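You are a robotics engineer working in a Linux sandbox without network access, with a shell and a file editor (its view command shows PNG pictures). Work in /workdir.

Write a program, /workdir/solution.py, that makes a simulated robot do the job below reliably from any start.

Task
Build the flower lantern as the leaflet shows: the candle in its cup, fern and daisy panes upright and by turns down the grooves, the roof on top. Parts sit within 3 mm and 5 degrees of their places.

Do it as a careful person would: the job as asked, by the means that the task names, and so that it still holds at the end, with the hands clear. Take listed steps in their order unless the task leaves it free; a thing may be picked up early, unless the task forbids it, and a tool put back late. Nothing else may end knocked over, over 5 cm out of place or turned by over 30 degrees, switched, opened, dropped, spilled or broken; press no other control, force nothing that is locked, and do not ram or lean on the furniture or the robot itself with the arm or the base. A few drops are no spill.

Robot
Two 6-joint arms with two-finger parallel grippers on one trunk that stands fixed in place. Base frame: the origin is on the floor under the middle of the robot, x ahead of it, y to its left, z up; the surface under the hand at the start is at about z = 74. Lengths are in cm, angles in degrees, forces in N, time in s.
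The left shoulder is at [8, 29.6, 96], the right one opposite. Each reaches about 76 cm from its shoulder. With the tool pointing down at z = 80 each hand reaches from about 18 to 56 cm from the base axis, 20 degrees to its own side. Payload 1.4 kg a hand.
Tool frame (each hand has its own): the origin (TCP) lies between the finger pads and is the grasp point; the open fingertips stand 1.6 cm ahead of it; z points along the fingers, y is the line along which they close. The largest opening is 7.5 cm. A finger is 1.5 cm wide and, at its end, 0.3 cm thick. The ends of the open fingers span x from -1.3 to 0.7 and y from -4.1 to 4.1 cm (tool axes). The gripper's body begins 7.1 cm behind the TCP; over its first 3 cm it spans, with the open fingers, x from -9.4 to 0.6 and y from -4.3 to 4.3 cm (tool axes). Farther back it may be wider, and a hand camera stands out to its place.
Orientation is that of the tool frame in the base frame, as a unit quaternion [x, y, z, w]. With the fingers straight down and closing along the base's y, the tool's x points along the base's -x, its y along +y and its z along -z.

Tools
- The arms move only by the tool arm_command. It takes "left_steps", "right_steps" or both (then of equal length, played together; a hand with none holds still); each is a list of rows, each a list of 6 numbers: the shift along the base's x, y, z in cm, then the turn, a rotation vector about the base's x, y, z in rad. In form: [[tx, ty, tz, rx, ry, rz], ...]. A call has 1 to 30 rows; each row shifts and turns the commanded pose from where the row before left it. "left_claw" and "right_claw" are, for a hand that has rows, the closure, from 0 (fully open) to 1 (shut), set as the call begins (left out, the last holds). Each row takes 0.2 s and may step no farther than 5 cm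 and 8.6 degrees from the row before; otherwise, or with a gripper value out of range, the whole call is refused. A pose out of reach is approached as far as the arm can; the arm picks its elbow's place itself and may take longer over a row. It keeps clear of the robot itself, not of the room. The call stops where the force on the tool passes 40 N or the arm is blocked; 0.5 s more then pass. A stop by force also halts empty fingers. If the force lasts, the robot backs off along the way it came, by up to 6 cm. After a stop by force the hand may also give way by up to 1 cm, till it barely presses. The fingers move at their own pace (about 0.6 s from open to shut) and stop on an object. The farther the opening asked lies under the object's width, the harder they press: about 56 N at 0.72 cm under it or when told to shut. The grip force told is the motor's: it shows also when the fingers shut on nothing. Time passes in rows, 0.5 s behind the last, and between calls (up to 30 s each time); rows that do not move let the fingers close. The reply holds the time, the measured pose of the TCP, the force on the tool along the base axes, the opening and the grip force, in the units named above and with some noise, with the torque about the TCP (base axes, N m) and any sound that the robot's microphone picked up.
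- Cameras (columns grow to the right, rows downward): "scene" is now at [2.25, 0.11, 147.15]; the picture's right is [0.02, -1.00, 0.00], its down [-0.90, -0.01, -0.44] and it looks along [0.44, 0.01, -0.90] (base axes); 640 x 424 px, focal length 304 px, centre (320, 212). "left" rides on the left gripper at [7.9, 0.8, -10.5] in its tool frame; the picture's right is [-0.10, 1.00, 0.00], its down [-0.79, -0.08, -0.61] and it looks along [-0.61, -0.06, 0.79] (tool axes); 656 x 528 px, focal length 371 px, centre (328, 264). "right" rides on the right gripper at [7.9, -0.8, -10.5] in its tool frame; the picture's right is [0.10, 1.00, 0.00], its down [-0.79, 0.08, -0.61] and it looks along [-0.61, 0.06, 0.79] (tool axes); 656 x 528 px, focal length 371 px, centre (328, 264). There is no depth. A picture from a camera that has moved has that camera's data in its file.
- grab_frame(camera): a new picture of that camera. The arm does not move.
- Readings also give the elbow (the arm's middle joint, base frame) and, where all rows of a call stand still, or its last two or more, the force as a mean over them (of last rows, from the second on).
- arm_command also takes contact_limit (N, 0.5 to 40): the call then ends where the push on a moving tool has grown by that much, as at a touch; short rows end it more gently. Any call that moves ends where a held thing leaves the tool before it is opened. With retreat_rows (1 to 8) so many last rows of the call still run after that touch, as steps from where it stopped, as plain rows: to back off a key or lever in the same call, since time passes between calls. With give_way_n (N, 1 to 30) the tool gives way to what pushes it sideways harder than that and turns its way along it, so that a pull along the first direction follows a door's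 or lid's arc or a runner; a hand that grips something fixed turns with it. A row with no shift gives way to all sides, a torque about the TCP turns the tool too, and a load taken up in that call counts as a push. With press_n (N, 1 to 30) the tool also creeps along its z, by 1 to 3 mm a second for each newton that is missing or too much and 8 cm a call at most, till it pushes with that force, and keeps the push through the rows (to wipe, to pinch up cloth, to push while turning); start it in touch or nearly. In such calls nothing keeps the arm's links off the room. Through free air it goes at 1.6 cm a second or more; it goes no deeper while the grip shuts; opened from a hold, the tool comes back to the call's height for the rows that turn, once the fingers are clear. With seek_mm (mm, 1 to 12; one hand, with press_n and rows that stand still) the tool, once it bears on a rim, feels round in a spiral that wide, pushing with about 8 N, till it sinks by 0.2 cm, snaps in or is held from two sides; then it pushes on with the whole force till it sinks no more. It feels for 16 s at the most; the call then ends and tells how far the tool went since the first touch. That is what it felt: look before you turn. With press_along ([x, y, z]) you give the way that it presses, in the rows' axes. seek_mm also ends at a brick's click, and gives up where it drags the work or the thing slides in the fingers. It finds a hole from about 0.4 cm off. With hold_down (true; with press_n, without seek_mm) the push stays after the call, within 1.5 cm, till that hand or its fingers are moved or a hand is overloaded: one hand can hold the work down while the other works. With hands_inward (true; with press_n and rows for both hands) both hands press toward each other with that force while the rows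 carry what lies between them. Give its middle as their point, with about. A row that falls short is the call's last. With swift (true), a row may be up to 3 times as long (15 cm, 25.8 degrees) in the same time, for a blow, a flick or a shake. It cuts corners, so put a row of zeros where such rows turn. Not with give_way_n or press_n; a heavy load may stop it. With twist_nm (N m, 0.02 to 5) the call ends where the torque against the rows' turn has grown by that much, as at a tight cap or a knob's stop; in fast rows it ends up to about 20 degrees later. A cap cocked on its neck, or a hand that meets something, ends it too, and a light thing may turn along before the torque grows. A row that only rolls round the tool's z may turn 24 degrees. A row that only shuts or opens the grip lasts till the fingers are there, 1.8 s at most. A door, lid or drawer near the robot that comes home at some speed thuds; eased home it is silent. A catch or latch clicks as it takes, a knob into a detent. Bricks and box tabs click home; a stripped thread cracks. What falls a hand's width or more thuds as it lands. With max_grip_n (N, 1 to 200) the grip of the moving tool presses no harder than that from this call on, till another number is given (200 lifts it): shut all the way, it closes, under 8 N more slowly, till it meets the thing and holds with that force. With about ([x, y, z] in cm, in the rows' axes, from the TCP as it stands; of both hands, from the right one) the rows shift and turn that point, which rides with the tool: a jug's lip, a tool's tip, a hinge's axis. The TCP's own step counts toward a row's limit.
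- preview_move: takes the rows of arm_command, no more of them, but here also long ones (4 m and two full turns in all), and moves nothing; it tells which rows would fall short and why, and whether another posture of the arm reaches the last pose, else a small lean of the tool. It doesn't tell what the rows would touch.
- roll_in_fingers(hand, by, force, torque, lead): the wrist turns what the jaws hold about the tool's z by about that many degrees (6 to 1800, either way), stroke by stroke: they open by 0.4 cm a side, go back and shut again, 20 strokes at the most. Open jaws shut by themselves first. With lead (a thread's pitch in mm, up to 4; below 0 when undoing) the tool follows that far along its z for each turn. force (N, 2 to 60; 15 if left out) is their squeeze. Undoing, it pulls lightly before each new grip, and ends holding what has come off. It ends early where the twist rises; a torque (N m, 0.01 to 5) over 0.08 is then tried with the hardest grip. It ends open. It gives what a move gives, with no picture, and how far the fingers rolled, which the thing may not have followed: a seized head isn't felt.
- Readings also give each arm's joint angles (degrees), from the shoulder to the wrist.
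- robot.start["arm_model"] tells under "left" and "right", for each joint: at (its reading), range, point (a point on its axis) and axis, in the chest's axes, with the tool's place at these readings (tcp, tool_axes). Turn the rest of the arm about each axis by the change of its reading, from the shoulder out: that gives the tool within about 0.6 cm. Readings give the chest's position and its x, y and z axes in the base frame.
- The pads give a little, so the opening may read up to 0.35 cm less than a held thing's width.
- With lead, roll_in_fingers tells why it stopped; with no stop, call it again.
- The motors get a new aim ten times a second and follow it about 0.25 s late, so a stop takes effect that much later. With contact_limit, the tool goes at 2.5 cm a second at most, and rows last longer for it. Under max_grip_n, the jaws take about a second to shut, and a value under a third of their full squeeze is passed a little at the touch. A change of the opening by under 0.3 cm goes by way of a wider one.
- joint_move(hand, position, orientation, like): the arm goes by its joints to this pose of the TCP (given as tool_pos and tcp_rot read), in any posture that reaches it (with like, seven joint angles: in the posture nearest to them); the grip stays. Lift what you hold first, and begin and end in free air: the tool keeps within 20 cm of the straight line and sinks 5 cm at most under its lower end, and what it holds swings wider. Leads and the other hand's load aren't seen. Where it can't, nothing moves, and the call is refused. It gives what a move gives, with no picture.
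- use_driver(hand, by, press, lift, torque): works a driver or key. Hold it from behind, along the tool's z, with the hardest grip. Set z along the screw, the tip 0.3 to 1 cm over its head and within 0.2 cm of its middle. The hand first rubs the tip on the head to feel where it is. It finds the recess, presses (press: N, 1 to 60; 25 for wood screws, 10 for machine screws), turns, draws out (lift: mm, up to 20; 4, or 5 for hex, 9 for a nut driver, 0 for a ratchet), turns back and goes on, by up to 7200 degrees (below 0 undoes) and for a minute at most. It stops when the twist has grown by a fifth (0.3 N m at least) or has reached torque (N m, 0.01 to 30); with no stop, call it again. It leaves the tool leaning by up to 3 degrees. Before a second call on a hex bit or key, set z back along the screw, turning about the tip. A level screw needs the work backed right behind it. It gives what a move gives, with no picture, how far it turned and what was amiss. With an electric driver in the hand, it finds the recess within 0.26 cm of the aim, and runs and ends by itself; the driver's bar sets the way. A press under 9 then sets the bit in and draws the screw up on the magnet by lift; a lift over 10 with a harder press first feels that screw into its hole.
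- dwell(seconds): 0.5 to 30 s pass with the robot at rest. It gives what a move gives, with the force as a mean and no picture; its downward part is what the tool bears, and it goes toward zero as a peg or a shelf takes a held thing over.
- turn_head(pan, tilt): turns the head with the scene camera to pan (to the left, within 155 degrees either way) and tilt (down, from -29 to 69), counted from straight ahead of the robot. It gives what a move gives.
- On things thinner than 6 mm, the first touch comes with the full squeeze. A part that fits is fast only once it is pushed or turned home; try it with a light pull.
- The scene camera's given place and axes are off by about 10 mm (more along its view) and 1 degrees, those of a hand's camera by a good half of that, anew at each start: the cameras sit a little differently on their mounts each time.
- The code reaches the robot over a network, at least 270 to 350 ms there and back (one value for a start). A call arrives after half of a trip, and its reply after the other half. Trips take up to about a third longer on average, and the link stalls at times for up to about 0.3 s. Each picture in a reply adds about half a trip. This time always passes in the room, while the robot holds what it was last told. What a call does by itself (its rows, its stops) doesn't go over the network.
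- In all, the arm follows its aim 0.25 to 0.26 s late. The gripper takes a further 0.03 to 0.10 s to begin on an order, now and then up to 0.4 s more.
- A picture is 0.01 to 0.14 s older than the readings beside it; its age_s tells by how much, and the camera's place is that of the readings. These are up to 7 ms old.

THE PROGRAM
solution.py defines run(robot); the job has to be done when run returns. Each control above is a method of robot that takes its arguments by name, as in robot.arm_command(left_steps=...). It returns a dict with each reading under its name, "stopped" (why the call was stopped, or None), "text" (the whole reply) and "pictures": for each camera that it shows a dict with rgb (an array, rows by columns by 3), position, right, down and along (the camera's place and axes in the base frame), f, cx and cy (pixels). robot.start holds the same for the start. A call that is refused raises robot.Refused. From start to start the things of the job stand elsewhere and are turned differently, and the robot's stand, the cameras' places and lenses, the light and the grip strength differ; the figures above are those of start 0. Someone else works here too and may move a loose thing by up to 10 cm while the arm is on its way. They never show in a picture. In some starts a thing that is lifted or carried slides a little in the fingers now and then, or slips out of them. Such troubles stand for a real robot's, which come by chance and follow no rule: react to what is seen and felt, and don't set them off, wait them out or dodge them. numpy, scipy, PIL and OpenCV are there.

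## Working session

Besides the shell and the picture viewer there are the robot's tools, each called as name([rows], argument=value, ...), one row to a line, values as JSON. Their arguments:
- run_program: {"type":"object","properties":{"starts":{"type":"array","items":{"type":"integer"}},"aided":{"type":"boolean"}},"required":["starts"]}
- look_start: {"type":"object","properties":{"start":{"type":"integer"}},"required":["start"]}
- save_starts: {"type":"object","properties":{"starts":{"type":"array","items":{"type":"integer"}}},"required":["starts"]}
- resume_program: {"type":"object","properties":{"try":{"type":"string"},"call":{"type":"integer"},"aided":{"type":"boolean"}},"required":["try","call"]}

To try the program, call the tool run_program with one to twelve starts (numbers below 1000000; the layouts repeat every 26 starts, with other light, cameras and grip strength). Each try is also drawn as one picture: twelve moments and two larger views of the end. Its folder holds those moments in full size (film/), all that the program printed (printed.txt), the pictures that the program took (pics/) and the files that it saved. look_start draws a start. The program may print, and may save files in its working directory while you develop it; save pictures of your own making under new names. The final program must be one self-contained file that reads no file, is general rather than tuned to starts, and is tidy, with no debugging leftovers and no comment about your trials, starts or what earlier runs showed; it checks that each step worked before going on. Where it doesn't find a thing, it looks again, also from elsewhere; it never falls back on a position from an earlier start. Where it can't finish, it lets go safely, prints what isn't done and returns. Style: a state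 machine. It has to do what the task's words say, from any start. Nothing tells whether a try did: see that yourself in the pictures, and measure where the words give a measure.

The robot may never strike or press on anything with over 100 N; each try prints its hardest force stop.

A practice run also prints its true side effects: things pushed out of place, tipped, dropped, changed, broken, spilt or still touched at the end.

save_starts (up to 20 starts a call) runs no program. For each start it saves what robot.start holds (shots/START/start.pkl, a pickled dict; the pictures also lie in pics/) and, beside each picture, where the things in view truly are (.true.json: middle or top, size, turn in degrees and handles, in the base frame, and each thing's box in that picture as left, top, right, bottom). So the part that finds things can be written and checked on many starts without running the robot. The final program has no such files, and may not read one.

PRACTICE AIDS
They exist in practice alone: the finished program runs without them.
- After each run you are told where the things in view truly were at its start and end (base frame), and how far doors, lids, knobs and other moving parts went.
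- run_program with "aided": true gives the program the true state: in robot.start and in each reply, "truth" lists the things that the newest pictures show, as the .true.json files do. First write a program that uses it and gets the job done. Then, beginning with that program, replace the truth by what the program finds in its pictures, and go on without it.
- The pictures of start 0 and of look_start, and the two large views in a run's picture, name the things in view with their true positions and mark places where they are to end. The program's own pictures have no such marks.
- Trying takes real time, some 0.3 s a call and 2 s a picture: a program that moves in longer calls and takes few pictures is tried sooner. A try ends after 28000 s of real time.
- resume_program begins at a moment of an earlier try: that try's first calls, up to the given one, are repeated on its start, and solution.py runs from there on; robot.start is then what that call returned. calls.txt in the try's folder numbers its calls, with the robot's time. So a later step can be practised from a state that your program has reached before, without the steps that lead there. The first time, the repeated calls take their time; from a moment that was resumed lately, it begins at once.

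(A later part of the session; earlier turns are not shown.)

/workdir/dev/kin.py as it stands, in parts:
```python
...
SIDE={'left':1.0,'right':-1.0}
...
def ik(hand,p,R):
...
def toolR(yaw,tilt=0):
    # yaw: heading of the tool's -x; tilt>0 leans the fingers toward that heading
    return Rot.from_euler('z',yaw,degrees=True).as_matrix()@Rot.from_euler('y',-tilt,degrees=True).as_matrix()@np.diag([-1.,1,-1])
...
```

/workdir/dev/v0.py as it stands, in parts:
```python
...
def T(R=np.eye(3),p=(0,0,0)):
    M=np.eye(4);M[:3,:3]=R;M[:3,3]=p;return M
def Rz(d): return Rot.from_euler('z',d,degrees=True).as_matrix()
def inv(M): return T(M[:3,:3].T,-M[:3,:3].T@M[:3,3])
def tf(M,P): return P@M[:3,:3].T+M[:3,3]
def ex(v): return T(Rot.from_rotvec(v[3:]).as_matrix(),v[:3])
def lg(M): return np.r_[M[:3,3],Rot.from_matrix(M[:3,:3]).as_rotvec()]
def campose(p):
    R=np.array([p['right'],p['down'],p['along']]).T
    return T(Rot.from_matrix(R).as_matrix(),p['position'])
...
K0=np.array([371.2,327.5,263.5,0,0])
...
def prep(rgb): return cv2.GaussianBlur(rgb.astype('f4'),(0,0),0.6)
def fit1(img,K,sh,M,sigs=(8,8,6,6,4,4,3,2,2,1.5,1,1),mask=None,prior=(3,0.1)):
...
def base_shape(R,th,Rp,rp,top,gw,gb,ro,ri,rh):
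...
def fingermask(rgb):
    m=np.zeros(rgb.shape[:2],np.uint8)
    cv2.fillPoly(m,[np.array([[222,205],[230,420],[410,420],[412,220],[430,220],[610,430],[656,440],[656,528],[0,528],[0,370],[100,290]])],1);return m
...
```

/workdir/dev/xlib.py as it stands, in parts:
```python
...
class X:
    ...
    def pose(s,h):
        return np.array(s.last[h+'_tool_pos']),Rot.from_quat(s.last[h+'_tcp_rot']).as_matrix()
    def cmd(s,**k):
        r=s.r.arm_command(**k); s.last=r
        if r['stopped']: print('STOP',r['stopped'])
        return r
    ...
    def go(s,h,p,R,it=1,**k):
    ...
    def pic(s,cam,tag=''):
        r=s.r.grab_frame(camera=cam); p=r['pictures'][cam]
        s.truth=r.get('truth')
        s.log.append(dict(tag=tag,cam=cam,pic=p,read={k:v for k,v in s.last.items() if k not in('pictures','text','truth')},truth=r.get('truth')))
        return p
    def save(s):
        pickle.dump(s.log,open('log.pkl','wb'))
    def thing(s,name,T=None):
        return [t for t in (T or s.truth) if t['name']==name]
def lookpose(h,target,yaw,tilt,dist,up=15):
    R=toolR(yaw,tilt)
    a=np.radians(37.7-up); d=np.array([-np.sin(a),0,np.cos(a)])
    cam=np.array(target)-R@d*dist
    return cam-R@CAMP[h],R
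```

View /tmp/a.png

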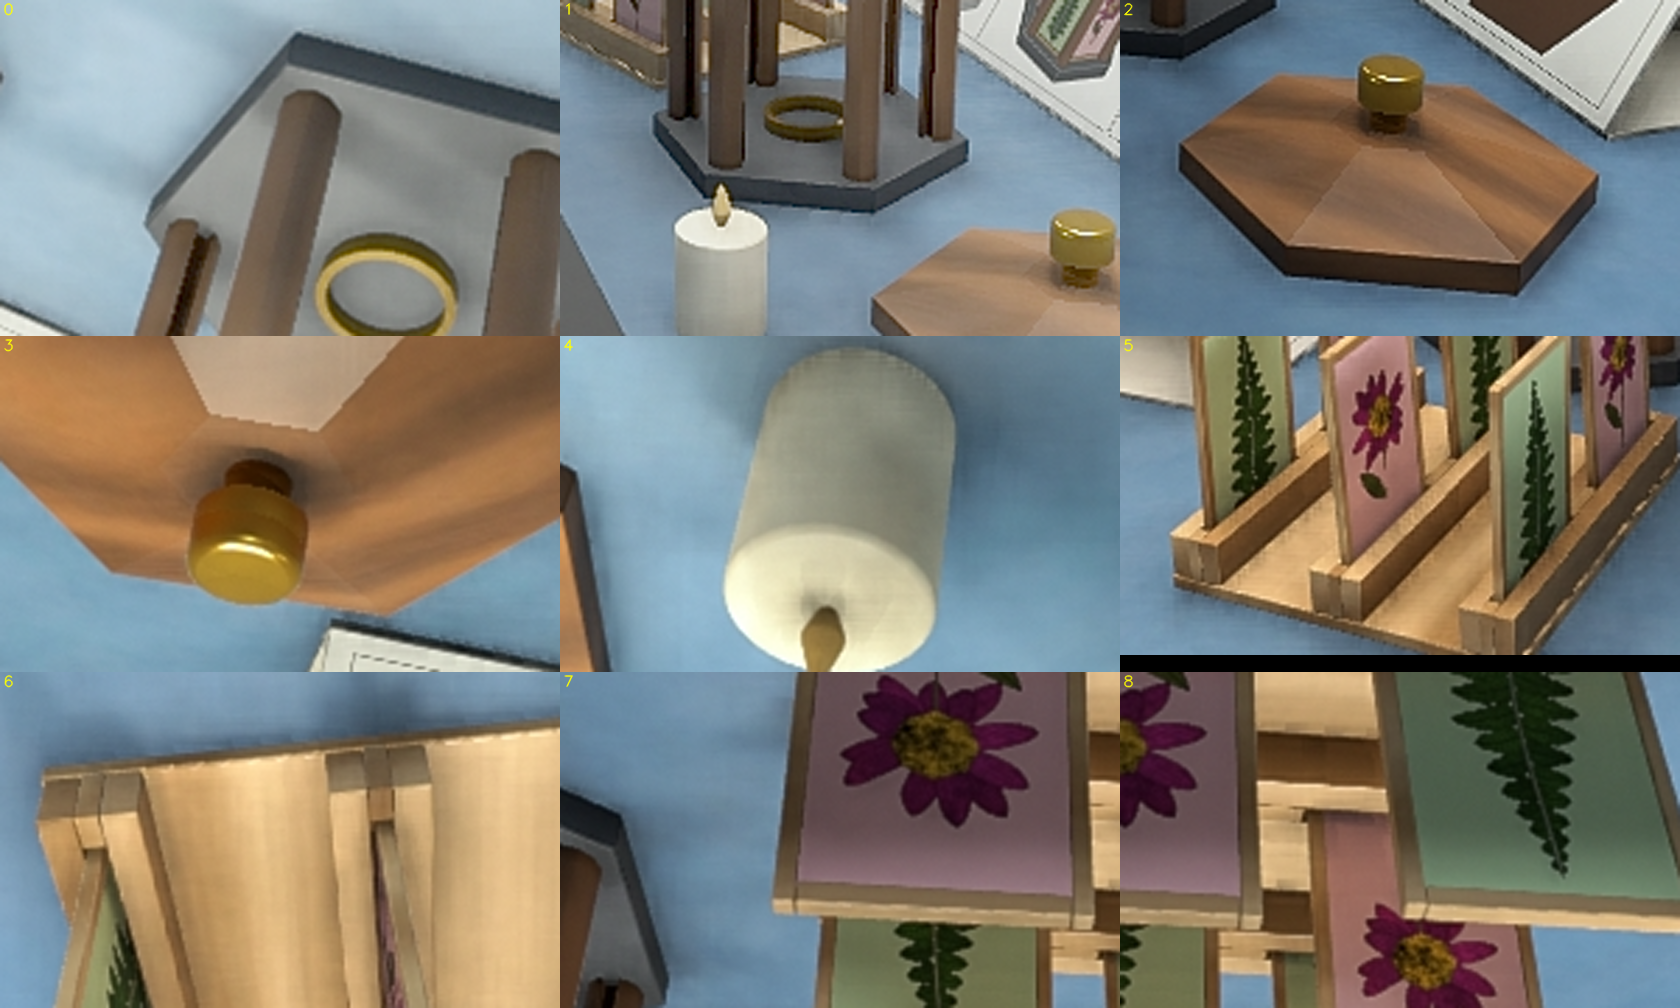

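```bash
cd /workdir/dev && cat >> kin.py <<'EOF'
def fk(hand,q,frames=False):
    s=SIDE[hand]
    pts=np.array([[6,30*s,92],[8,30*s,96],[8,30*s,122.4],[32.5,30*s,128.4],[36.45,30*s,121],[32.5,30*s,117.47]])
    ax=np.array([[0,0,-s],[0,1,0],[0,1,0],[0,1,0],[s,0,0],[0,0,s]],float)
    d=np.radians(np.array(q)-[0,0,90,90,90,0])
    M=np.eye(4);F=[]
    for p,a,v in zip(pts,ax,d):
        F.append((M[:3,:3]@p+M[:3,3],M[:3,:3]@a))
        J=np.eye(4);J[:3,:3]=Rot.from_rotvec(a*v).as_matrix();J[:3,3]=p-J[:3,:3]@p;M=M@J
    E=np.diag([-1.,1,-1,1]);E[:3,3]=[28.1,30*s,104.38]
    return (M@E,F) if frames else M@E
EOF
cat > m3.py <<'EOF'
from v0 import *
from kin import *
L=pickle.load(open('/workdir/runs/005_start1/log.pkl','rb'))
ks,Ms,Ks,par=pickle.load(open('/tmp/m2.pkl','rb'))
obs=[]
for k,M in zip(ks,Ms):
    l=L[k];h=l['cam']
    if h!='right': continue
    rd=l['read'];Tt=T(Rot.from_quat(rd[h+'_tcp_rot']).as_matrix(),rd[h+'_tool_pos'])
    q=np.delete(rd[h+'_joint angles'],2);q2=ik(h,Tt[:3,3],Tt[:3,:3])
    X=inv(Tt)@campose(l['pic'])
    obs.append((q2,M,X));print(k,q2,lg(inv(fk(h,q))@Tt)[:3],lg(X))
X0=obs[0][2]
def res(v,pr=True):
    B=T(Rz(169+v[12]),(38.9+v[13],-0.2+v[14],74+v[15]));r=[]
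    for q,M,_ in obs:
        C=fk('right',q+v[:6])@X0@ex(v[6:12]);Ct=B@inv(M)
        tip=np.array([[0,0,13.]])
        r.append(np.r_[(tf(Ct,tip)-tf(C,tip))[0]/0.1,np.degrees(Rot.from_matrix(Ct[:3,:3]@C[:3,:3].T).as_rotvec())/0.3])
    if not pr: return np.array(r)*[.1,.1,.1,.3,.3,.3]
    return np.r_[np.ravel(r),v[:6]/3,v[6:9]/.6,v[9:12]/.012,v[12]/.3,v[13:16]/.04]
s=least_squares(res,np.zeros(16));print(s.x[:6],s.x[6:9],np.degrees(s.x[9:12]),s.x[12:]);print(res(s.x,False))
EOF
python3 m3.py
```

```text
0 [41.421 46.855 47.322 85.177 89.96  41.421] [-0.002  0.033  0.033] [  7.896  -0.706 -10.489  -0.53   -0.484   1.415]
1 [ 49.88   26.359  88.7    53.336 104.567  48.16 ] [-0.004  0.011  0.041] [  7.94   -0.709 -10.456  -0.533  -0.483   1.415]
2 [ 44.295  17.48  100.441  41.872  91.488   4.621] [0.018 0.023 0.023] [  7.934  -0.753 -10.457  -0.533  -0.484   1.415]
3 [43.106 47.827 48.898 81.98  90.174  2.757] [-0.008 -0.02   0.02 ] [  7.872  -0.73  -10.5    -0.533  -0.482   1.417]
4 [ 44.768  46.165  54.951  80.259  89.998 -44.583] [-0.038  0.028 -0.003] [  7.869  -0.79  -10.452  -0.535  -0.485   1.417]
5 [ 32.399  21.176  96.6    48.017  69.516 -55.104] [-0.023  0.018 -0.009] [  7.948  -0.786 -10.419  -0.532  -0.483   1.417]
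6 [ 38.431  34.733  71.115  71.484  79.105 -80.967] [-0.012  0.004  0.05 ] [  7.881  -0.863 -10.442  -0.536  -0.484   1.417]
7 [ 40.327  23.646  77.3    70.683  85.543 -20.092] [-0.005  0.009  0.029] [  7.883  -0.783 -10.446  -0.536  -0.483   1.414]
8 [45.335 38.59  64.523 74.086 99.51  75.128] [ 0.043 -0.03   0.056] [  7.968  -0.697 -10.42   -0.53   -0.485   1.413]
9 [39.189 42.317 59.503 78.655 90.675 98.525] [-0.034 -0.018  0.021] [  7.915  -0.701 -10.439  -0.532  -0.483   1.416]
10 [ 59.313  -4.853 116.38   46.034 108.238  37.266] [ 0.008 -0.001  0.012] [  7.884  -0.746 -10.454  -0.534  -0.482   1.416]
11 [43.702 40.509 68.202 54.899 89.632 -1.76 ] [-0.039  0.016  0.015] [  7.878  -0.763 -10.477  -0.533  -0.483   1.416]
12 [41.238 48.21  45.212 86.429 89.826 40.322] [0.004 0.026 0.046] [  7.922  -0.642 -10.463  -0.532  -0.485   1.421]
[ 1.033  1.51  -1.075  0.91   3.416 -5.   ] [ 0.254  0.229 -0.172] [-0.093 -0.009 -0.43 ] [-0.2   -0.118 -0.101 -0.013]
[[-0.023  0.23   0.175 -0.198 -0.166 -0.031]
 [ 0.158 -0.172 -0.138 -0.336  0.181  0.033]
 [-0.057 -0.01  -0.151 -0.321  0.02   0.314]
 [ 0.041  0.13   0.178  0.125 -0.002 -0.038]
 [ 0.28  -0.068  0.041  0.029  0.378 -0.396]
 [-0.098  0.142 -0.091 -0.208  0.13   0.098]
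 [ 0.152  0.037  0.136 -0.017  0.399 -0.367]
 [-0.024  0.012 -0.017  0.106  0.315  0.054]
 [ 0.139 -0.013  0.052 -0.269  0.093 -0.129]
 [-0.024  0.225  0.113 -0.232 -0.088  0.04 ]
 [ 0.121 -0.204 -0.439 -0.423  0.003  0.173]
 [ 0.101  0.088  0.1   -0.207  0.058  0.177]
 [-0.026  0.238  0.123 -0.067 -0.23  -0.222]]
```

```bash
cd /workdir && cat > solution.py <<'EOF'
import sys; sys.path.append('/workdir/dev')
from xlib import *
def run(robot):
    x=X(robot); T=robot.start['truth']; h='left'
    b=np.array(x.thing('lantern base',T)[0]['centre'])
    x.go('right',[25,-25,97],toolR(0))
    p,R=lookpose(h,b,-40,10,28)
    p0,R0=x.pose(h)
    x.go(h,p,R)
    cp,cR=p.copy(),R.copy()
    rec=[]
    def step(dp,dr,tag,pic=False):
        nonlocal cp,cR
        t=time.time()
        x.cmd(**{h+'_steps':[[*map(float,dp),*map(float,dr)]]})
        cp=cp+dp; cR=Rot.from_rotvec(dr).as_matrix()@cR
        rec.append((tag,cp.copy(),cR.copy(),*x.pose(h),x.last[h+'_joint angles'],x.last['clock'],x.last[h+'_contact_force'],time.time()-t,len(x.log) if pic else -1))
        if pic: x.pic(h,tag)
    Z=np.zeros(3)
    for i in range(4): step(Z,Z,'rest',i==0)
    for a in range(3):
        e=np.eye(3)[a]
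        for i,s in enumerate([1]*10+[-1]*20+[1]*10): step(e*0.1*s,Z,'xyz'[a],i%3==0)
    for a in range(3):
        e=np.eye(3)[a]
        for i,s in enumerate([1]*6+[-1]*12+[1]*6): step(Z,e*np.radians(0.5)*s,'r'+'xyz'[a],i%3==0)
    step(np.array([1.,0,0]),Z,'jump')
    for i in range(8): step(Z,Z,'rest')
    r=robot.dwell(seconds=10); x.last=r; print(x.pose(h)[0])
    step(Z,Z,'rest')
    x.save(); pickle.dump(rec,open('rec.pkl','wb'))
EOF
```

```text
(no output)
```

run_program(starts=[1], aided=true)

```text
start 1: the program ran to its end; ended at 283 s after 276 calls; force stops 0; side effects: none; picture: runs/006_start1/film.png
truly, at the start (base frame, cm): lantern base middle [38.9, -0.2, 79.6], turned 169.0 degrees; battery candle middle [27.9, -14.5, 77.2], turned 106.0 degrees; fern pane middle [28.7, 26.2, 79.6], turned -98.0 degrees; daisy pane middle [27.9, 18.3, 79.6], turned -98.0 degrees; fern pane middle [34.0, 17.4, 79.6], turned -98.0 degrees; daisy pane middle [35.2, 25.3, 79.6], turned -98.0 degrees; fern pane middle [41.0, 24.5, 79.6], turned -98.0 degrees; daisy pane middle [39.9, 16.5, 79.6], turned -98.0 degrees; lantern roof middle [40.7, -21.6, 76.7], turned 95.0 degrees; pane stand middle [34.4, 21.4, 75.2], turned -98.0 degrees; letter k block middle [31.0, 46.0, 75.2], turned -85.0 degrees; letter a block middle [38.0, 46.0, 75.2], turned -87.0 degrees; leaflet middle [59.7, 3.0, 87.3], turned -90.0 degrees; letter s block middle [38.5, 52.5, 75.2], turned -95.0 degrees; daisy block middle [45.6, 50.5, 75.2], turned -88.0 degrees
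truly, at the end (base frame, cm): lantern base middle [38.9, -0.2, 79.6], turned 169.0 degrees; battery candle middle [27.9, -14.5, 77.2], turned 106.0 degrees; daisy pane middle [27.9, 18.3, 79.6], turned -98.0 degrees; fern pane middle [34.0, 17.4, 79.6], turned -98.0 degrees; fern pane middle [41.0, 24.5, 79.6], turned -98.0 degrees; daisy pane middle [39.9, 16.5, 79.6], turned -98.0 degrees; lantern roof middle [40.7, -21.6, 76.7], turned 95.0 degrees; leaflet middle [59.7, 3.0, 87.3], turned -90.0 degrees; pane stand middle [34.4, 21.4, 75.2], turned -98.0 degrees
[35.08  2.58 94.3 ]
```

```bash
cd /workdir/dev && python3 -c "import matplotlib; print(matplotlib.__version__)"; cat > m4.py <<'EOF'
from v0 import *
from kin import *
import sys
run='/workdir/runs/006_start1/'
L=pickle.load(open(run+'log.pkl','rb'));rec=pickle.load(open(run+'rec.pkl','rb'))
ks,Ms,Ks,par=pickle.load(open('/tmp/m2.pkl','rb'));sh=base_shape(**par)
B=T(Rz(169),(38.9,-0.2,74));M=Ms[-2];poses=[]
mask=fingermask(L[0]['pic']['rgb'])[:,::-1]
for l in L:
    M,s=fit1(prep(l['pic']['rgb']),K0,sh,M,sigs=(8,8,6,4,4,3,2,1.5,1,1,.7,.7),mask=mask);poses.append((B@inv(M),s))
X0=inv(T(rec[0][3+1],rec[0][3]))@campose(L[0]['pic'])
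D0=None
print('call time',np.mean([r[8] for r in rec]))
rows=[]
for r in rec:
    tag,cp,cR,p,R,qj,clock,F,dt,pi=r
    qc=ik('left',cp,cR);qr=ik('left',p,R)
    qv=None
    if pi>=0:
        Tt=poses[pi][0]@inv(X0);qv=ik('left',Tt[:3,3],Tt[:3,:3])
    rows.append((tag,qc,qr,qv,cp,p))
pickle.dump(rows,open('/tmp/m4.pkl','wb'))
print([round(p[1],2) for p in poses[::8]])
for r in rows[-11:]: print(r[0],r[4],r[5])
W=np.full((900,1500,3),255,np.uint8)
qv0=rows[0][3]-rows[0][2]
for j in range(6):
    y0=150*j+75;cv2.line(W,(0,y0),(1500,y0),(200,200,200))
    for k,r in enumerate(rows):
        sc=22 if j>2 else 30
        for q,c in((r[1],(255,0,0)),(r[2],(0,0,0)),(None if r[3] is None else r[3]-qv0,(0,0,255))):
            if q is not None: cv2.circle(W,(10+7*k,int(y0-sc*(q[j]-rows[0][1][j]))),2,c,-1)
cv2.imwrite('/tmp/a.png',W)
EOF
python3 m4.py
```

```text
call time 0.9684863565037551
[np.float64(0.75), np.float64(0.77), np.float64(0.78), np.float64(0.77), np.float64(0.78), np.float64(0.76), np.float64(0.76), np.float64(0.76), np.float64(0.76)]
rz [34.17   2.764 94.223] [33.97  2.72 94.34]
jump [35.17   2.764 94.223] [34.97  2.59 94.27]
rest [35.17   2.764 94.223] [34.98  2.58 94.27]
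rest [35.17   2.764 94.223] [34.99  2.58 94.28]
rest [35.17   2.764 94.223] [35.    2.58 94.28]
rest [35.17   2.764 94.223] [35.    2.58 94.28]
rest [35.17   2.764 94.223] [35.01  2.58 94.29]
rest [35.17   2.764 94.223] [35.02  2.58 94.29]
rest [35.17   2.764 94.223] [35.02  2.58 94.29]
rest [35.17   2.764 94.223] [35.03  2.59 94.28]
rest [35.17   2.764 94.223] [35.08  2.57 94.3 ]Traceback (most recent call last):
  File "<string>", line 1, in <module>
    import matplotlib; print(matplotlib.__version__)
    ^^^^^^^^^^^^^^^^^
ModuleNotFoundError: No module named 'matplotlib'
```

View /tmp/a.png

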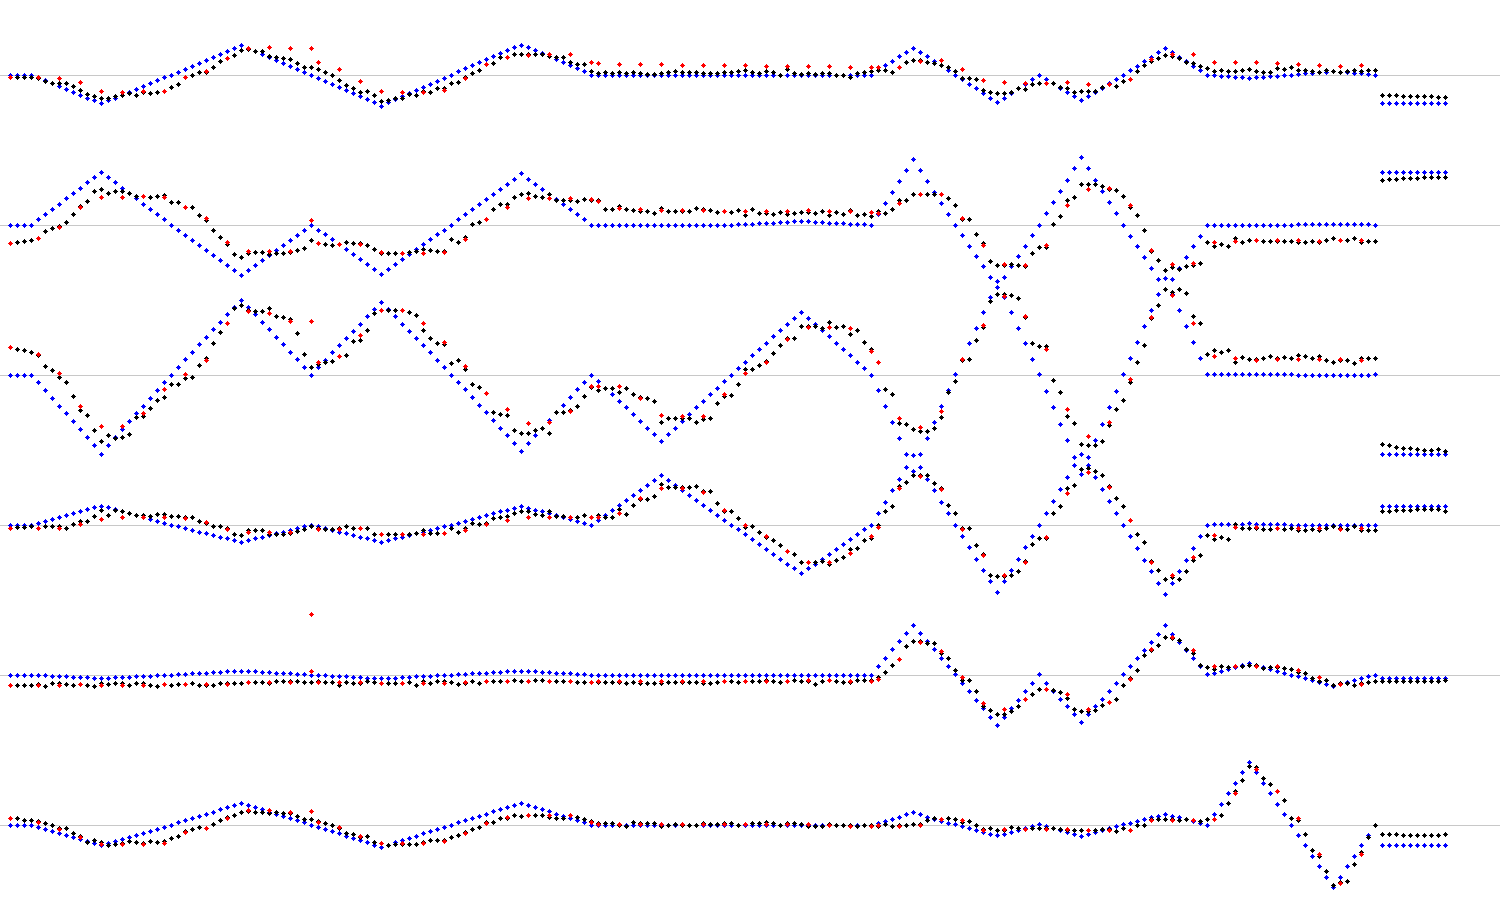

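```bash
cd /workdir && cat > solution.py <<'EOF'
import sys; sys.path.append('/workdir/dev')
from xlib import *
def run(robot):
    t0=time.time()
    x=X(robot); h='left'
    p,R=np.array([34,8,95.]),toolR(-70,10)
    x.go(h,p,R)
    q0=ik(h,p,R); qc=q0.copy()
    def jrows(qs):
        nonlocal qc
        rows=[]
        for q in qs:
            A,B=fk(h,qc),fk(h,q); qc=np.array(q)
            rows.append([*map(float,B[:3,3]-A[:3,3]),*map(float,Rot.from_matrix(B[:3,:3]@A[:3,:3].T).as_rotvec())])
        x.cmd(**{h+'_steps':rows})
    def err():
        p,R=x.pose(h); C=fk(h,qc)
        return np.r_[10*(p+9.5*R[:,2]-C[:3,3]-9.5*C[:3,2]),ik(h,p,R)-qc]
    rng=np.random.default_rng(0)
    e=np.array([.25,-.65,.65,.45,.45,.35])*[1,1,-1,1,1,1]
    strat={
     'one row':lambda q:[q+3*e,q+3*e,q],
     'three rows':lambda q:[q+3*e,q+3*e,q+2*e,q+e,q],
     'six rows':lambda q:[q+3*e,q+3*e]+[q+k*e for k in (2.2,1.5,1,.6,.3,0)],
     'dither':lambda q:[q+k*e*(-1)**i for i,k in enumerate(np.linspace(3,0.3,10))]+[q],
     'dither2':lambda q:[q+k*e*(-1)**i for i,k in enumerate(np.linspace(2.2,0.6,6)) for _ in (0,1)]+[q],
    }
    for name,f in strat.items():
        E=[];E2=[]
        for t in range(7):
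            q=q0+rng.normal(0,.2,6); jrows(f(q)); E.append(err())
            x.last=robot.dwell(seconds=1.0); E2.append(err())
        print(name,'mean',np.mean(E,0),'\n   sd',np.std(E,0),'\n   sd later',np.std(E2,0),'\n   drift',np.mean(np.array(E2)-E,0))
    for t in range(3):
        jrows(strat['three rows'](q0)); p1,R1=x.pose(h)
        jrows([qc+[0,.4,0,0,0,0],qc+[0,.8,0,0,0,0]]); p2,R2=x.pose(h)
        print('j2',ik(h,p2,R2)-ik(h,p1,R1),p2+9.5*R2[:,2]-p1-9.5*R1[:,2])
    print('real',time.time()-t0,x.last['clock'])
EOF
```

```text
(no output)
```

run_program(starts=[1,2])

```text
start 1: the program ran to its end; ended at 168 s after 77 calls; force stops 0; side effects: none; picture: runs/007_start1/film.png
truly, at the start (base frame, cm): lantern base middle [38.9, -0.2, 79.6], turned 169.0 degrees; battery candle middle [27.9, -14.5, 77.2], turned 106.0 degrees; fern pane middle [28.7, 26.2, 79.6], turned -98.0 degrees; daisy pane middle [27.9, 18.3, 79.6], turned -98.0 degrees; fern pane middle [34.0, 17.4, 79.6], turned -98.0 degrees; daisy pane middle [35.2, 25.3, 79.6], turned -98.0 degrees; fern pane middle [41.0, 24.5, 79.6], turned -98.0 degrees; daisy pane middle [39.9, 16.5, 79.6], turned -98.0 degrees; lantern roof middle [40.7, -21.6, 76.7], turned 95.0 degrees; pane stand middle [34.4, 21.4, 75.2], turned -98.0 degrees; letter k block middle [31.0, 46.0, 75.2], turned -85.0 degrees; letter a block middle [38.0, 46.0, 75.2], turned -87.0 degrees; leaflet middle [59.7, 3.0, 87.3], turned -90.0 degrees; letter s block middle [38.5, 52.5, 75.2], turned -95.0 degrees; daisy block middle [45.6, 50.5, 75.2], turned -88.0 degrees
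truly, at the end (base frame, cm): lantern base middle [38.9, -0.2, 79.6], turned 169.0 degrees; battery candle middle [27.9, -14.5, 77.2], turned 106.0 degrees; fern pane middle [28.7, 26.2, 79.6], turned -98.0 degrees; daisy pane middle [27.9, 18.3, 79.6], turned -98.0 degrees; fern pane middle [34.0, 17.4, 79.6], turned -98.0 degrees; daisy pane middle [35.2, 25.3, 79.6], turned -98.0 degrees; fern pane middle [41.0, 24.5, 79.6], turned -98.0 degrees; daisy pane middle [39.9, 16.5, 79.6], turned -98.0 degrees; lantern roof middle [40.7, -21.6, 76.7], turned 95.0 degrees; pane stand middle [34.4, 21.4, 75.2], turned -98.0 degrees; leaflet middle [59.7, 3.0, 87.3], turned -90.0 degrees; letter k block middle [31.0, 46.0, 75.2], turned -85.0 degrees; letter a block middle [38.0, 46.0, 75.2], turned -87.0 degrees
one row mean [-1.16  6.76  6.46  0.09 -0.59 -0.7   1.77  1.12  0.07] 
   sd [1.35 2.04 0.59 0.07 0.21 0.22 0.44 0.3  0.16] 
   sd later [1.15 2.11 0.59 0.08 0.23 0.29 0.49 0.3  0.14] 
   drift [-0.21 -0.27 -0.29 -0.02 -0.    0.07 -0.07 -0.1  -0.  ]
three rows mean [-1.12  5.34  7.53  0.04 -0.69 -0.79  1.76  0.8  -0.04] 
   sd [0.57 1.06 1.07 0.12 0.15 0.15 0.23 0.16 0.19] 
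   sd later [0.57 1.1  1.31 0.13 0.11 0.22 0.28 0.21 0.2 ] 
   drift [-0.19 -0.08 -0.45 -0.01  0.04  0.04 -0.04 -0.06 -0.03]
six rows mean [-0.97  4.66  6.02  0.04 -0.62 -0.55  1.39  0.7  -0.08] 
   sd [1.06 1.28 1.18 0.12 0.17 0.16 0.31 0.18 0.13] 
   sd later [1.03 1.31 1.15 0.14 0.17 0.14 0.3  0.17 0.13] 
   drift [-0.02  0.01 -0.11 -0.01 -0.    0.03 -0.03 -0.02 -0.01]
dither mean [-2.13  5.23 -0.7  -0.15  0.15 -0.09  0.91  0.32 -0.39] 
   sd [1.07 2.11 1.22 0.12 0.3  0.15 0.36 0.2  0.21] 
   sd later [1.05 2.07 1.24 0.12 0.31 0.16 0.36 0.2  0.21] 
   drift [-0.   -0.03  0.03  0.    0.   -0.01  0.01  0.    0.  ]
dither2 mean [-3.41  5.63  0.08 -0.05 -0.06  0.02  1.06  0.39 -0.16] 
   sd [1.07 0.85 1.33 0.12 0.21 0.45 0.36 0.09 0.23] 
   sd later [1.13 0.9  1.32 0.12 0.21 0.44 0.35 0.08 0.23] 
   drift [-0.04  0.05 -0.03 -0.02  0.01 -0.    0.01 -0.02 -0.01]
j2 [-0.13  0.77  0.06  0.07 -0.33 -0.31] [-0.19  0.09 -0.5 ]
j2 [-0.24  0.43  0.21 -0.21 -0.64 -0.21] [-0.14 -0.05 -0.35]
j2 [-0.01  0.51  0.39 -0.37 -0.51 -0.09] [-0.22 -0.1  -0.49]
real 145.14603233337402 168.1

start 2: the program ran to its end; ended at 112 s after 77 calls; force stops 0; side effects: none; picture: runs/007_start2/film.png
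truly, at the start (base frame, cm): lantern base middle [43.0, 2.9, 79.6], turned -85.0 degrees; battery candle middle [29.5, -8.1, 77.2], turned 93.0 degrees; fern pane middle [35.5, 25.0, 79.6], turned -72.0 degrees; daisy pane middle [38.3, 17.5, 79.6], turned -72.0 degrees; fern pane middle [44.2, 19.5, 79.6], turned -72.0 degrees; daisy pane middle [41.7, 27.0, 79.6], turned -72.0 degrees; fern pane middle [47.3, 28.9, 79.6], turned -72.0 degrees; daisy pane middle [49.8, 21.3, 79.6], turned -72.0 degrees; lantern roof middle [40.5, -21.5, 76.7], turned -76.0 degrees; pane stand middle [42.8, 23.2, 75.2], turned -72.0 degrees; letter k block middle [36.0, 46.0, 75.2], turned -85.0 degrees; letter a block middle [43.0, 46.0, 75.2], turned -87.0 degrees; letter s block middle [43.5, 52.5, 75.2], turned -95.0 degrees; leaflet middle [64.7, 3.0, 87.3], turned -90.0 degrees; daisy block middle [50.6, 50.5, 75.2], turned -88.0 degrees
truly, at the end (base frame, cm): lantern base middle [43.0, 2.9, 79.6], turned -85.0 degrees; battery candle middle [29.5, -8.1, 77.2], turned 93.0 degrees; fern pane middle [35.5, 25.0, 79.6], turned -72.0 degrees; daisy pane middle [38.3, 17.5, 79.6], turned -72.0 degrees; fern pane middle [44.2, 19.5, 79.6], turned -72.0 degrees; daisy pane middle [41.7, 27.0, 79.6], turned -72.0 degrees; fern pane middle [47.3, 28.9, 79.6], turned -72.0 degrees; daisy pane middle [49.8, 21.3, 79.6], turned -72.0 degrees; lantern roof middle [40.5, -21.5, 76.7], turned -76.0 degrees; pane stand middle [42.8, 23.2, 75.2], turned -72.0 degrees; leaflet middle [64.7, 3.0, 87.3], turned -90.0 degrees; letter k block middle [36.0, 46.0, 75.2], turned -85.0 degrees; letter a block middle [43.0, 46.0, 75.2], turned -87.0 degrees
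one row mean [-2.28 43.37  5.4  -4.7  -2.71  2.32  2.54  2.46 10.36] 
   sd [2.   1.67 0.82 0.26 0.11 0.15 0.24 0.13 0.13] 
   sd later [1.99 1.7  0.82 0.24 0.11 0.16 0.22 0.12 0.12] 
   drift [ 0.16 -0.03  0.    0.02 -0.    0.01 -0.03  0.04 -0.01]
three rows mean [-0.63 43.02  7.31 -4.69 -2.76  1.96  2.68  2.6  10.35] 
   sd [0.56 1.48 0.84 0.22 0.2  0.15 0.16 0.22 0.21] 
   sd later [0.52 1.44 0.83 0.24 0.2  0.14 0.18 0.23 0.22] 
   drift [ 0.11 -0.04  0.06  0.02  0.01 -0.02  0.    0.04  0.01]
six rows mean [-0.96 42.61  6.72 -4.46 -2.68  1.97  2.63  2.79 10.31] 
   sd [1.63 1.66 1.13 0.2  0.17 0.16 0.22 0.13 0.16] 
   sd later [1.58 1.68 1.13 0.2  0.16 0.19 0.2  0.11 0.16] 
   drift [ 0.05  0.01  0.    0.01 -0.01  0.01 -0.02  0.02  0.01]
dither mean [-1.29 42.41  6.71 -4.39 -2.68  1.98  2.63  2.83 10.49] 
   sd [1.45 2.17 1.47 0.19 0.14 0.23 0.21 0.15 0.21] 
   sd later [1.45 2.17 1.48 0.19 0.14 0.23 0.21 0.15 0.2 ] 
   drift [ 0.01 -0.04  0.01  0.    0.01 -0.01  0.01  0.    0.  ]
dither2 mean [ 0.91 43.35  6.95 -4.49 -2.57  1.79  2.61  3.15 10.5 ] 
   sd [1.05 0.93 1.27 0.18 0.17 0.16 0.19 0.23 0.19] 
   sd later [1.05 0.86 1.27 0.18 0.16 0.15 0.19 0.23 0.17] 
   drift [ 0.01 -0.06 -0.    0.01  0.01 -0.01  0.    0.   -0.01]
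j2 [ 0.   -0.   -0.02  0.02  0.    0.  ] [0.   0.   0.01]
j2 [-0.01  0.02  0.04 -0.06 -0.   -0.01] [ 0.01  0.   -0.03]
j2 [ 0.    0.27 -0.05  0.   -0.03  0.  ] [-0.02 -0.   -0.13]
real 102.92098927497864 111.3
```

```bash
cd /workdir; ls runs; cat runs/007*/printed.txt runs/008*/printed.txt | head -60
```

```text
002_start1
004_start1
005_start1
006_start1
007_start1
007_start2
one row mean [-1.16  6.76  6.46  0.09 -0.59 -0.7   1.77  1.12  0.07] 
   sd [1.35 2.04 0.59 0.07 0.21 0.22 0.44 0.3  0.16] 
   sd later [1.15 2.11 0.59 0.08 0.23 0.29 0.49 0.3  0.14] 
   drift [-0.21 -0.27 -0.29 -0.02 -0.    0.07 -0.07 -0.1  -0.  ]
three rows mean [-1.12  5.34  7.53  0.04 -0.69 -0.79  1.76  0.8  -0.04] 
   sd [0.57 1.06 1.07 0.12 0.15 0.15 0.23 0.16 0.19] 
   sd later [0.57 1.1  1.31 0.13 0.11 0.22 0.28 0.21 0.2 ] 
   drift [-0.19 -0.08 -0.45 -0.01  0.04  0.04 -0.04 -0.06 -0.03]
six rows mean [-0.97  4.66  6.02  0.04 -0.62 -0.55  1.39  0.7  -0.08] 
   sd [1.06 1.28 1.18 0.12 0.17 0.16 0.31 0.18 0.13] 
   sd later [1.03 1.31 1.15 0.14 0.17 0.14 0.3  0.17 0.13] 
   drift [-0.02  0.01 -0.11 -0.01 -0.    0.03 -0.03 -0.02 -0.01]
dither mean [-2.13  5.23 -0.7  -0.15  0.15 -0.09  0.91  0.32 -0.39] 
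   sd [1.07 2.11 1.22 0.12 0.3  0.15 0.36 0.2  0.21] 
   sd later [1.05 2.07 1.24 0.12 0.31 0.16 0.36 0.2  0.21] 
   drift [-0.   -0.03  0.03  0.    0.   -0.01  0.01  0.    0.  ]
dither2 mean [-3.41  5.63  0.08 -0.05 -0.06  0.02  1.06  0.39 -0.16] 
   sd [1.07 0.85 1.33 0.12 0.21 0.45 0.36 0.09 0.23] 
   sd later [1.13 0.9  1.32 0.12 0.21 0.44 0.35 0.08 0.23] 
   drift [-0.04  0.05 -0.03 -0.02  0.01 -0.    0.01 -0.02 -0.01]
j2 [-0.13  0.77  0.06  0.07 -0.33 -0.31] [-0.19  0.09 -0.5 ]
j2 [-0.24  0.43  0.21 -0.21 -0.64 -0.21] [-0.14 -0.05 -0.35]
j2 [-0.01  0.51  0.39 -0.37 -0.51 -0.09] [-0.22 -0.1  -0.49]
real 145.14603233337402 168.1
one row mean [-2.28 43.37  5.4  -4.7  -2.71  2.32  2.54  2.46 10.36] 
   sd [2.   1.67 0.82 0.26 0.11 0.15 0.24 0.13 0.13] 
   sd later [1.99 1.7  0.82 0.24 0.11 0.16 0.22 0.12 0.12] 
   drift [ 0.16 -0.03  0.    0.02 -0.    0.01 -0.03  0.04 -0.01]
three rows mean [-0.63 43.02  7.31 -4.69 -2.76  1.96  2.68  2.6  10.35] 
   sd [0.56 1.48 0.84 0.22 0.2  0.15 0.16 0.22 0.21] 
   sd later [0.52 1.44 0.83 0.24 0.2  0.14 0.18 0.23 0.22] 
   drift [ 0.11 -0.04  0.06  0.02  0.01 -0.02  0.    0.04  0.01]
six rows mean [-0.96 42.61  6.72 -4.46 -2.68  1.97  2.63  2.79 10.31] 
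   sd [1.63 1.66 1.13 0.2  0.17 0.16 0.22 0.13 0.16] 
   sd later [1.58 1.68 1.13 0.2  0.16 0.19 0.2  0.11 0.16] 
   drift [ 0.05  0.01  0.    0.01 -0.01  0.01 -0.02  0.02  0.01]
dither mean [-1.29 42.41  6.71 -4.39 -2.68  1.98  2.63  2.83 10.49] 
   sd [1.45 2.17 1.47 0.19 0.14 0.23 0.21 0.15 0.21] 
   sd later [1.45 2.17 1.48 0.19 0.14 0.23 0.21 0.15 0.2 ] 
   drift [ 0.01 -0.04  0.01  0.    0.01 -0.01  0.01  0.    0.  ]
dither2 mean [ 0.91 43.35  6.95 -4.49 -2.57  1.79  2.61  3.15 10.5 ] 
   sd [1.05 0.93 1.27 0.18 0.17 0.16 0.19 0.23 0.19] 
   sd later [1.05 0.86 1.27 0.18 0.16 0.15 0.19 0.23 0.17] 
   drift [ 0.01 -0.06 -0.    0.01  0.01 -0.01  0.    0.   -0.01]
j2 [ 0.   -0.   -0.02  0.02  0.    0.  ] [0.   0.   0.01]
j2 [-0.01  0.02  0.04 -0.06 -0.   -0.01] [ 0.01  0.   -0.03]
j2 [ 0.    0.27 -0.05  0.   -0.03  0.  ] [-0.02 -0.   -0.13]
real 102.92098927497864 111.3cat: 'runs/008*/printed.txt': No such file or directory
```

```bash
cd /workdir && cat > solution.py <<'EOF'
import sys; sys.path.append('/workdir/dev')
from xlib import *
def run(robot):
    t0=time.time()
    x=X(robot); h='left'
    x.go('right',[28,-35,100],toolR(0))
    p,R=np.array([36,6,95.]),toolR(-70,10)
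    x.go(h,p,R)
    q0=ik(h,p,R); qc=q0.copy()
    rec=[]
    def jrows(qs,tag=''):
        nonlocal qc
        rows=[]
        for q in qs:
            A,B=fk(h,qc),fk(h,q); qc=np.array(q)
            rows.append([*map(float,B[:3,3]-A[:3,3]),*map(float,Rot.from_matrix(B[:3,:3]@A[:3,:3].T).as_rotvec())])
        x.cmd(**{h+'_steps':rows})
        rec.append((tag,qc.copy(),*x.pose(h),x.last[h+'_joint angles'],x.last['clock']))
    def err():
        p,R=x.pose(h); C=fk(h,qc)
        return np.r_[10*(p+9.5*R[:,2]-C[:3,3]-9.5*C[:3,2]),ik(h,p,R)-qc]
    rng=np.random.default_rng(0)
    e=np.array([.25,-.65,-.65,.45,.45,.35])
    strat={
     'three rows':lambda q:[q+3*e,q+3*e,q+2*e,q+e,q],
     'slow':lambda q:[q+3*e,q+3*e]+[q+k*e for k in np.linspace(2.5,0,12)],
     'dither':lambda q:[q+k*e*(-1)**i for i,k in enumerate(np.linspace(3,0.3,14))]+[q],
    }
    for name,f in strat.items():
      for sd in (0,.2):
        E=[]
        for t in range(6):
            q=q0+rng.normal(0,sd,6); jrows(f(q),name); E.append(err())
        print(name,sd,'mean',np.mean(E,0),'sd',np.std(E,0))
    jrows(strat['three rows'](q0))
    for i in range(30): jrows([qc-e*0.15],'creep')
    for i in range(20): jrows([qc+e*0.15],'creep')
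    for t in range(3):
        jrows(strat['three rows'](q0)); p1,R1=x.pose(h)
        jrows([qc+[0,.4,0,0,0,0],qc+[0,.8,0,0,0,0]]); p2,R2=x.pose(h)
        print('j2',ik(h,p2,R2)-ik(h,p1,R1),p2+9.5*R2[:,2]-p1-9.5*R1[:,2])
    pickle.dump(rec,open('rec.pkl','wb'))
    print('real',time.time()-t0,x.last['clock'])
EOF
```

```text
(no output)
```

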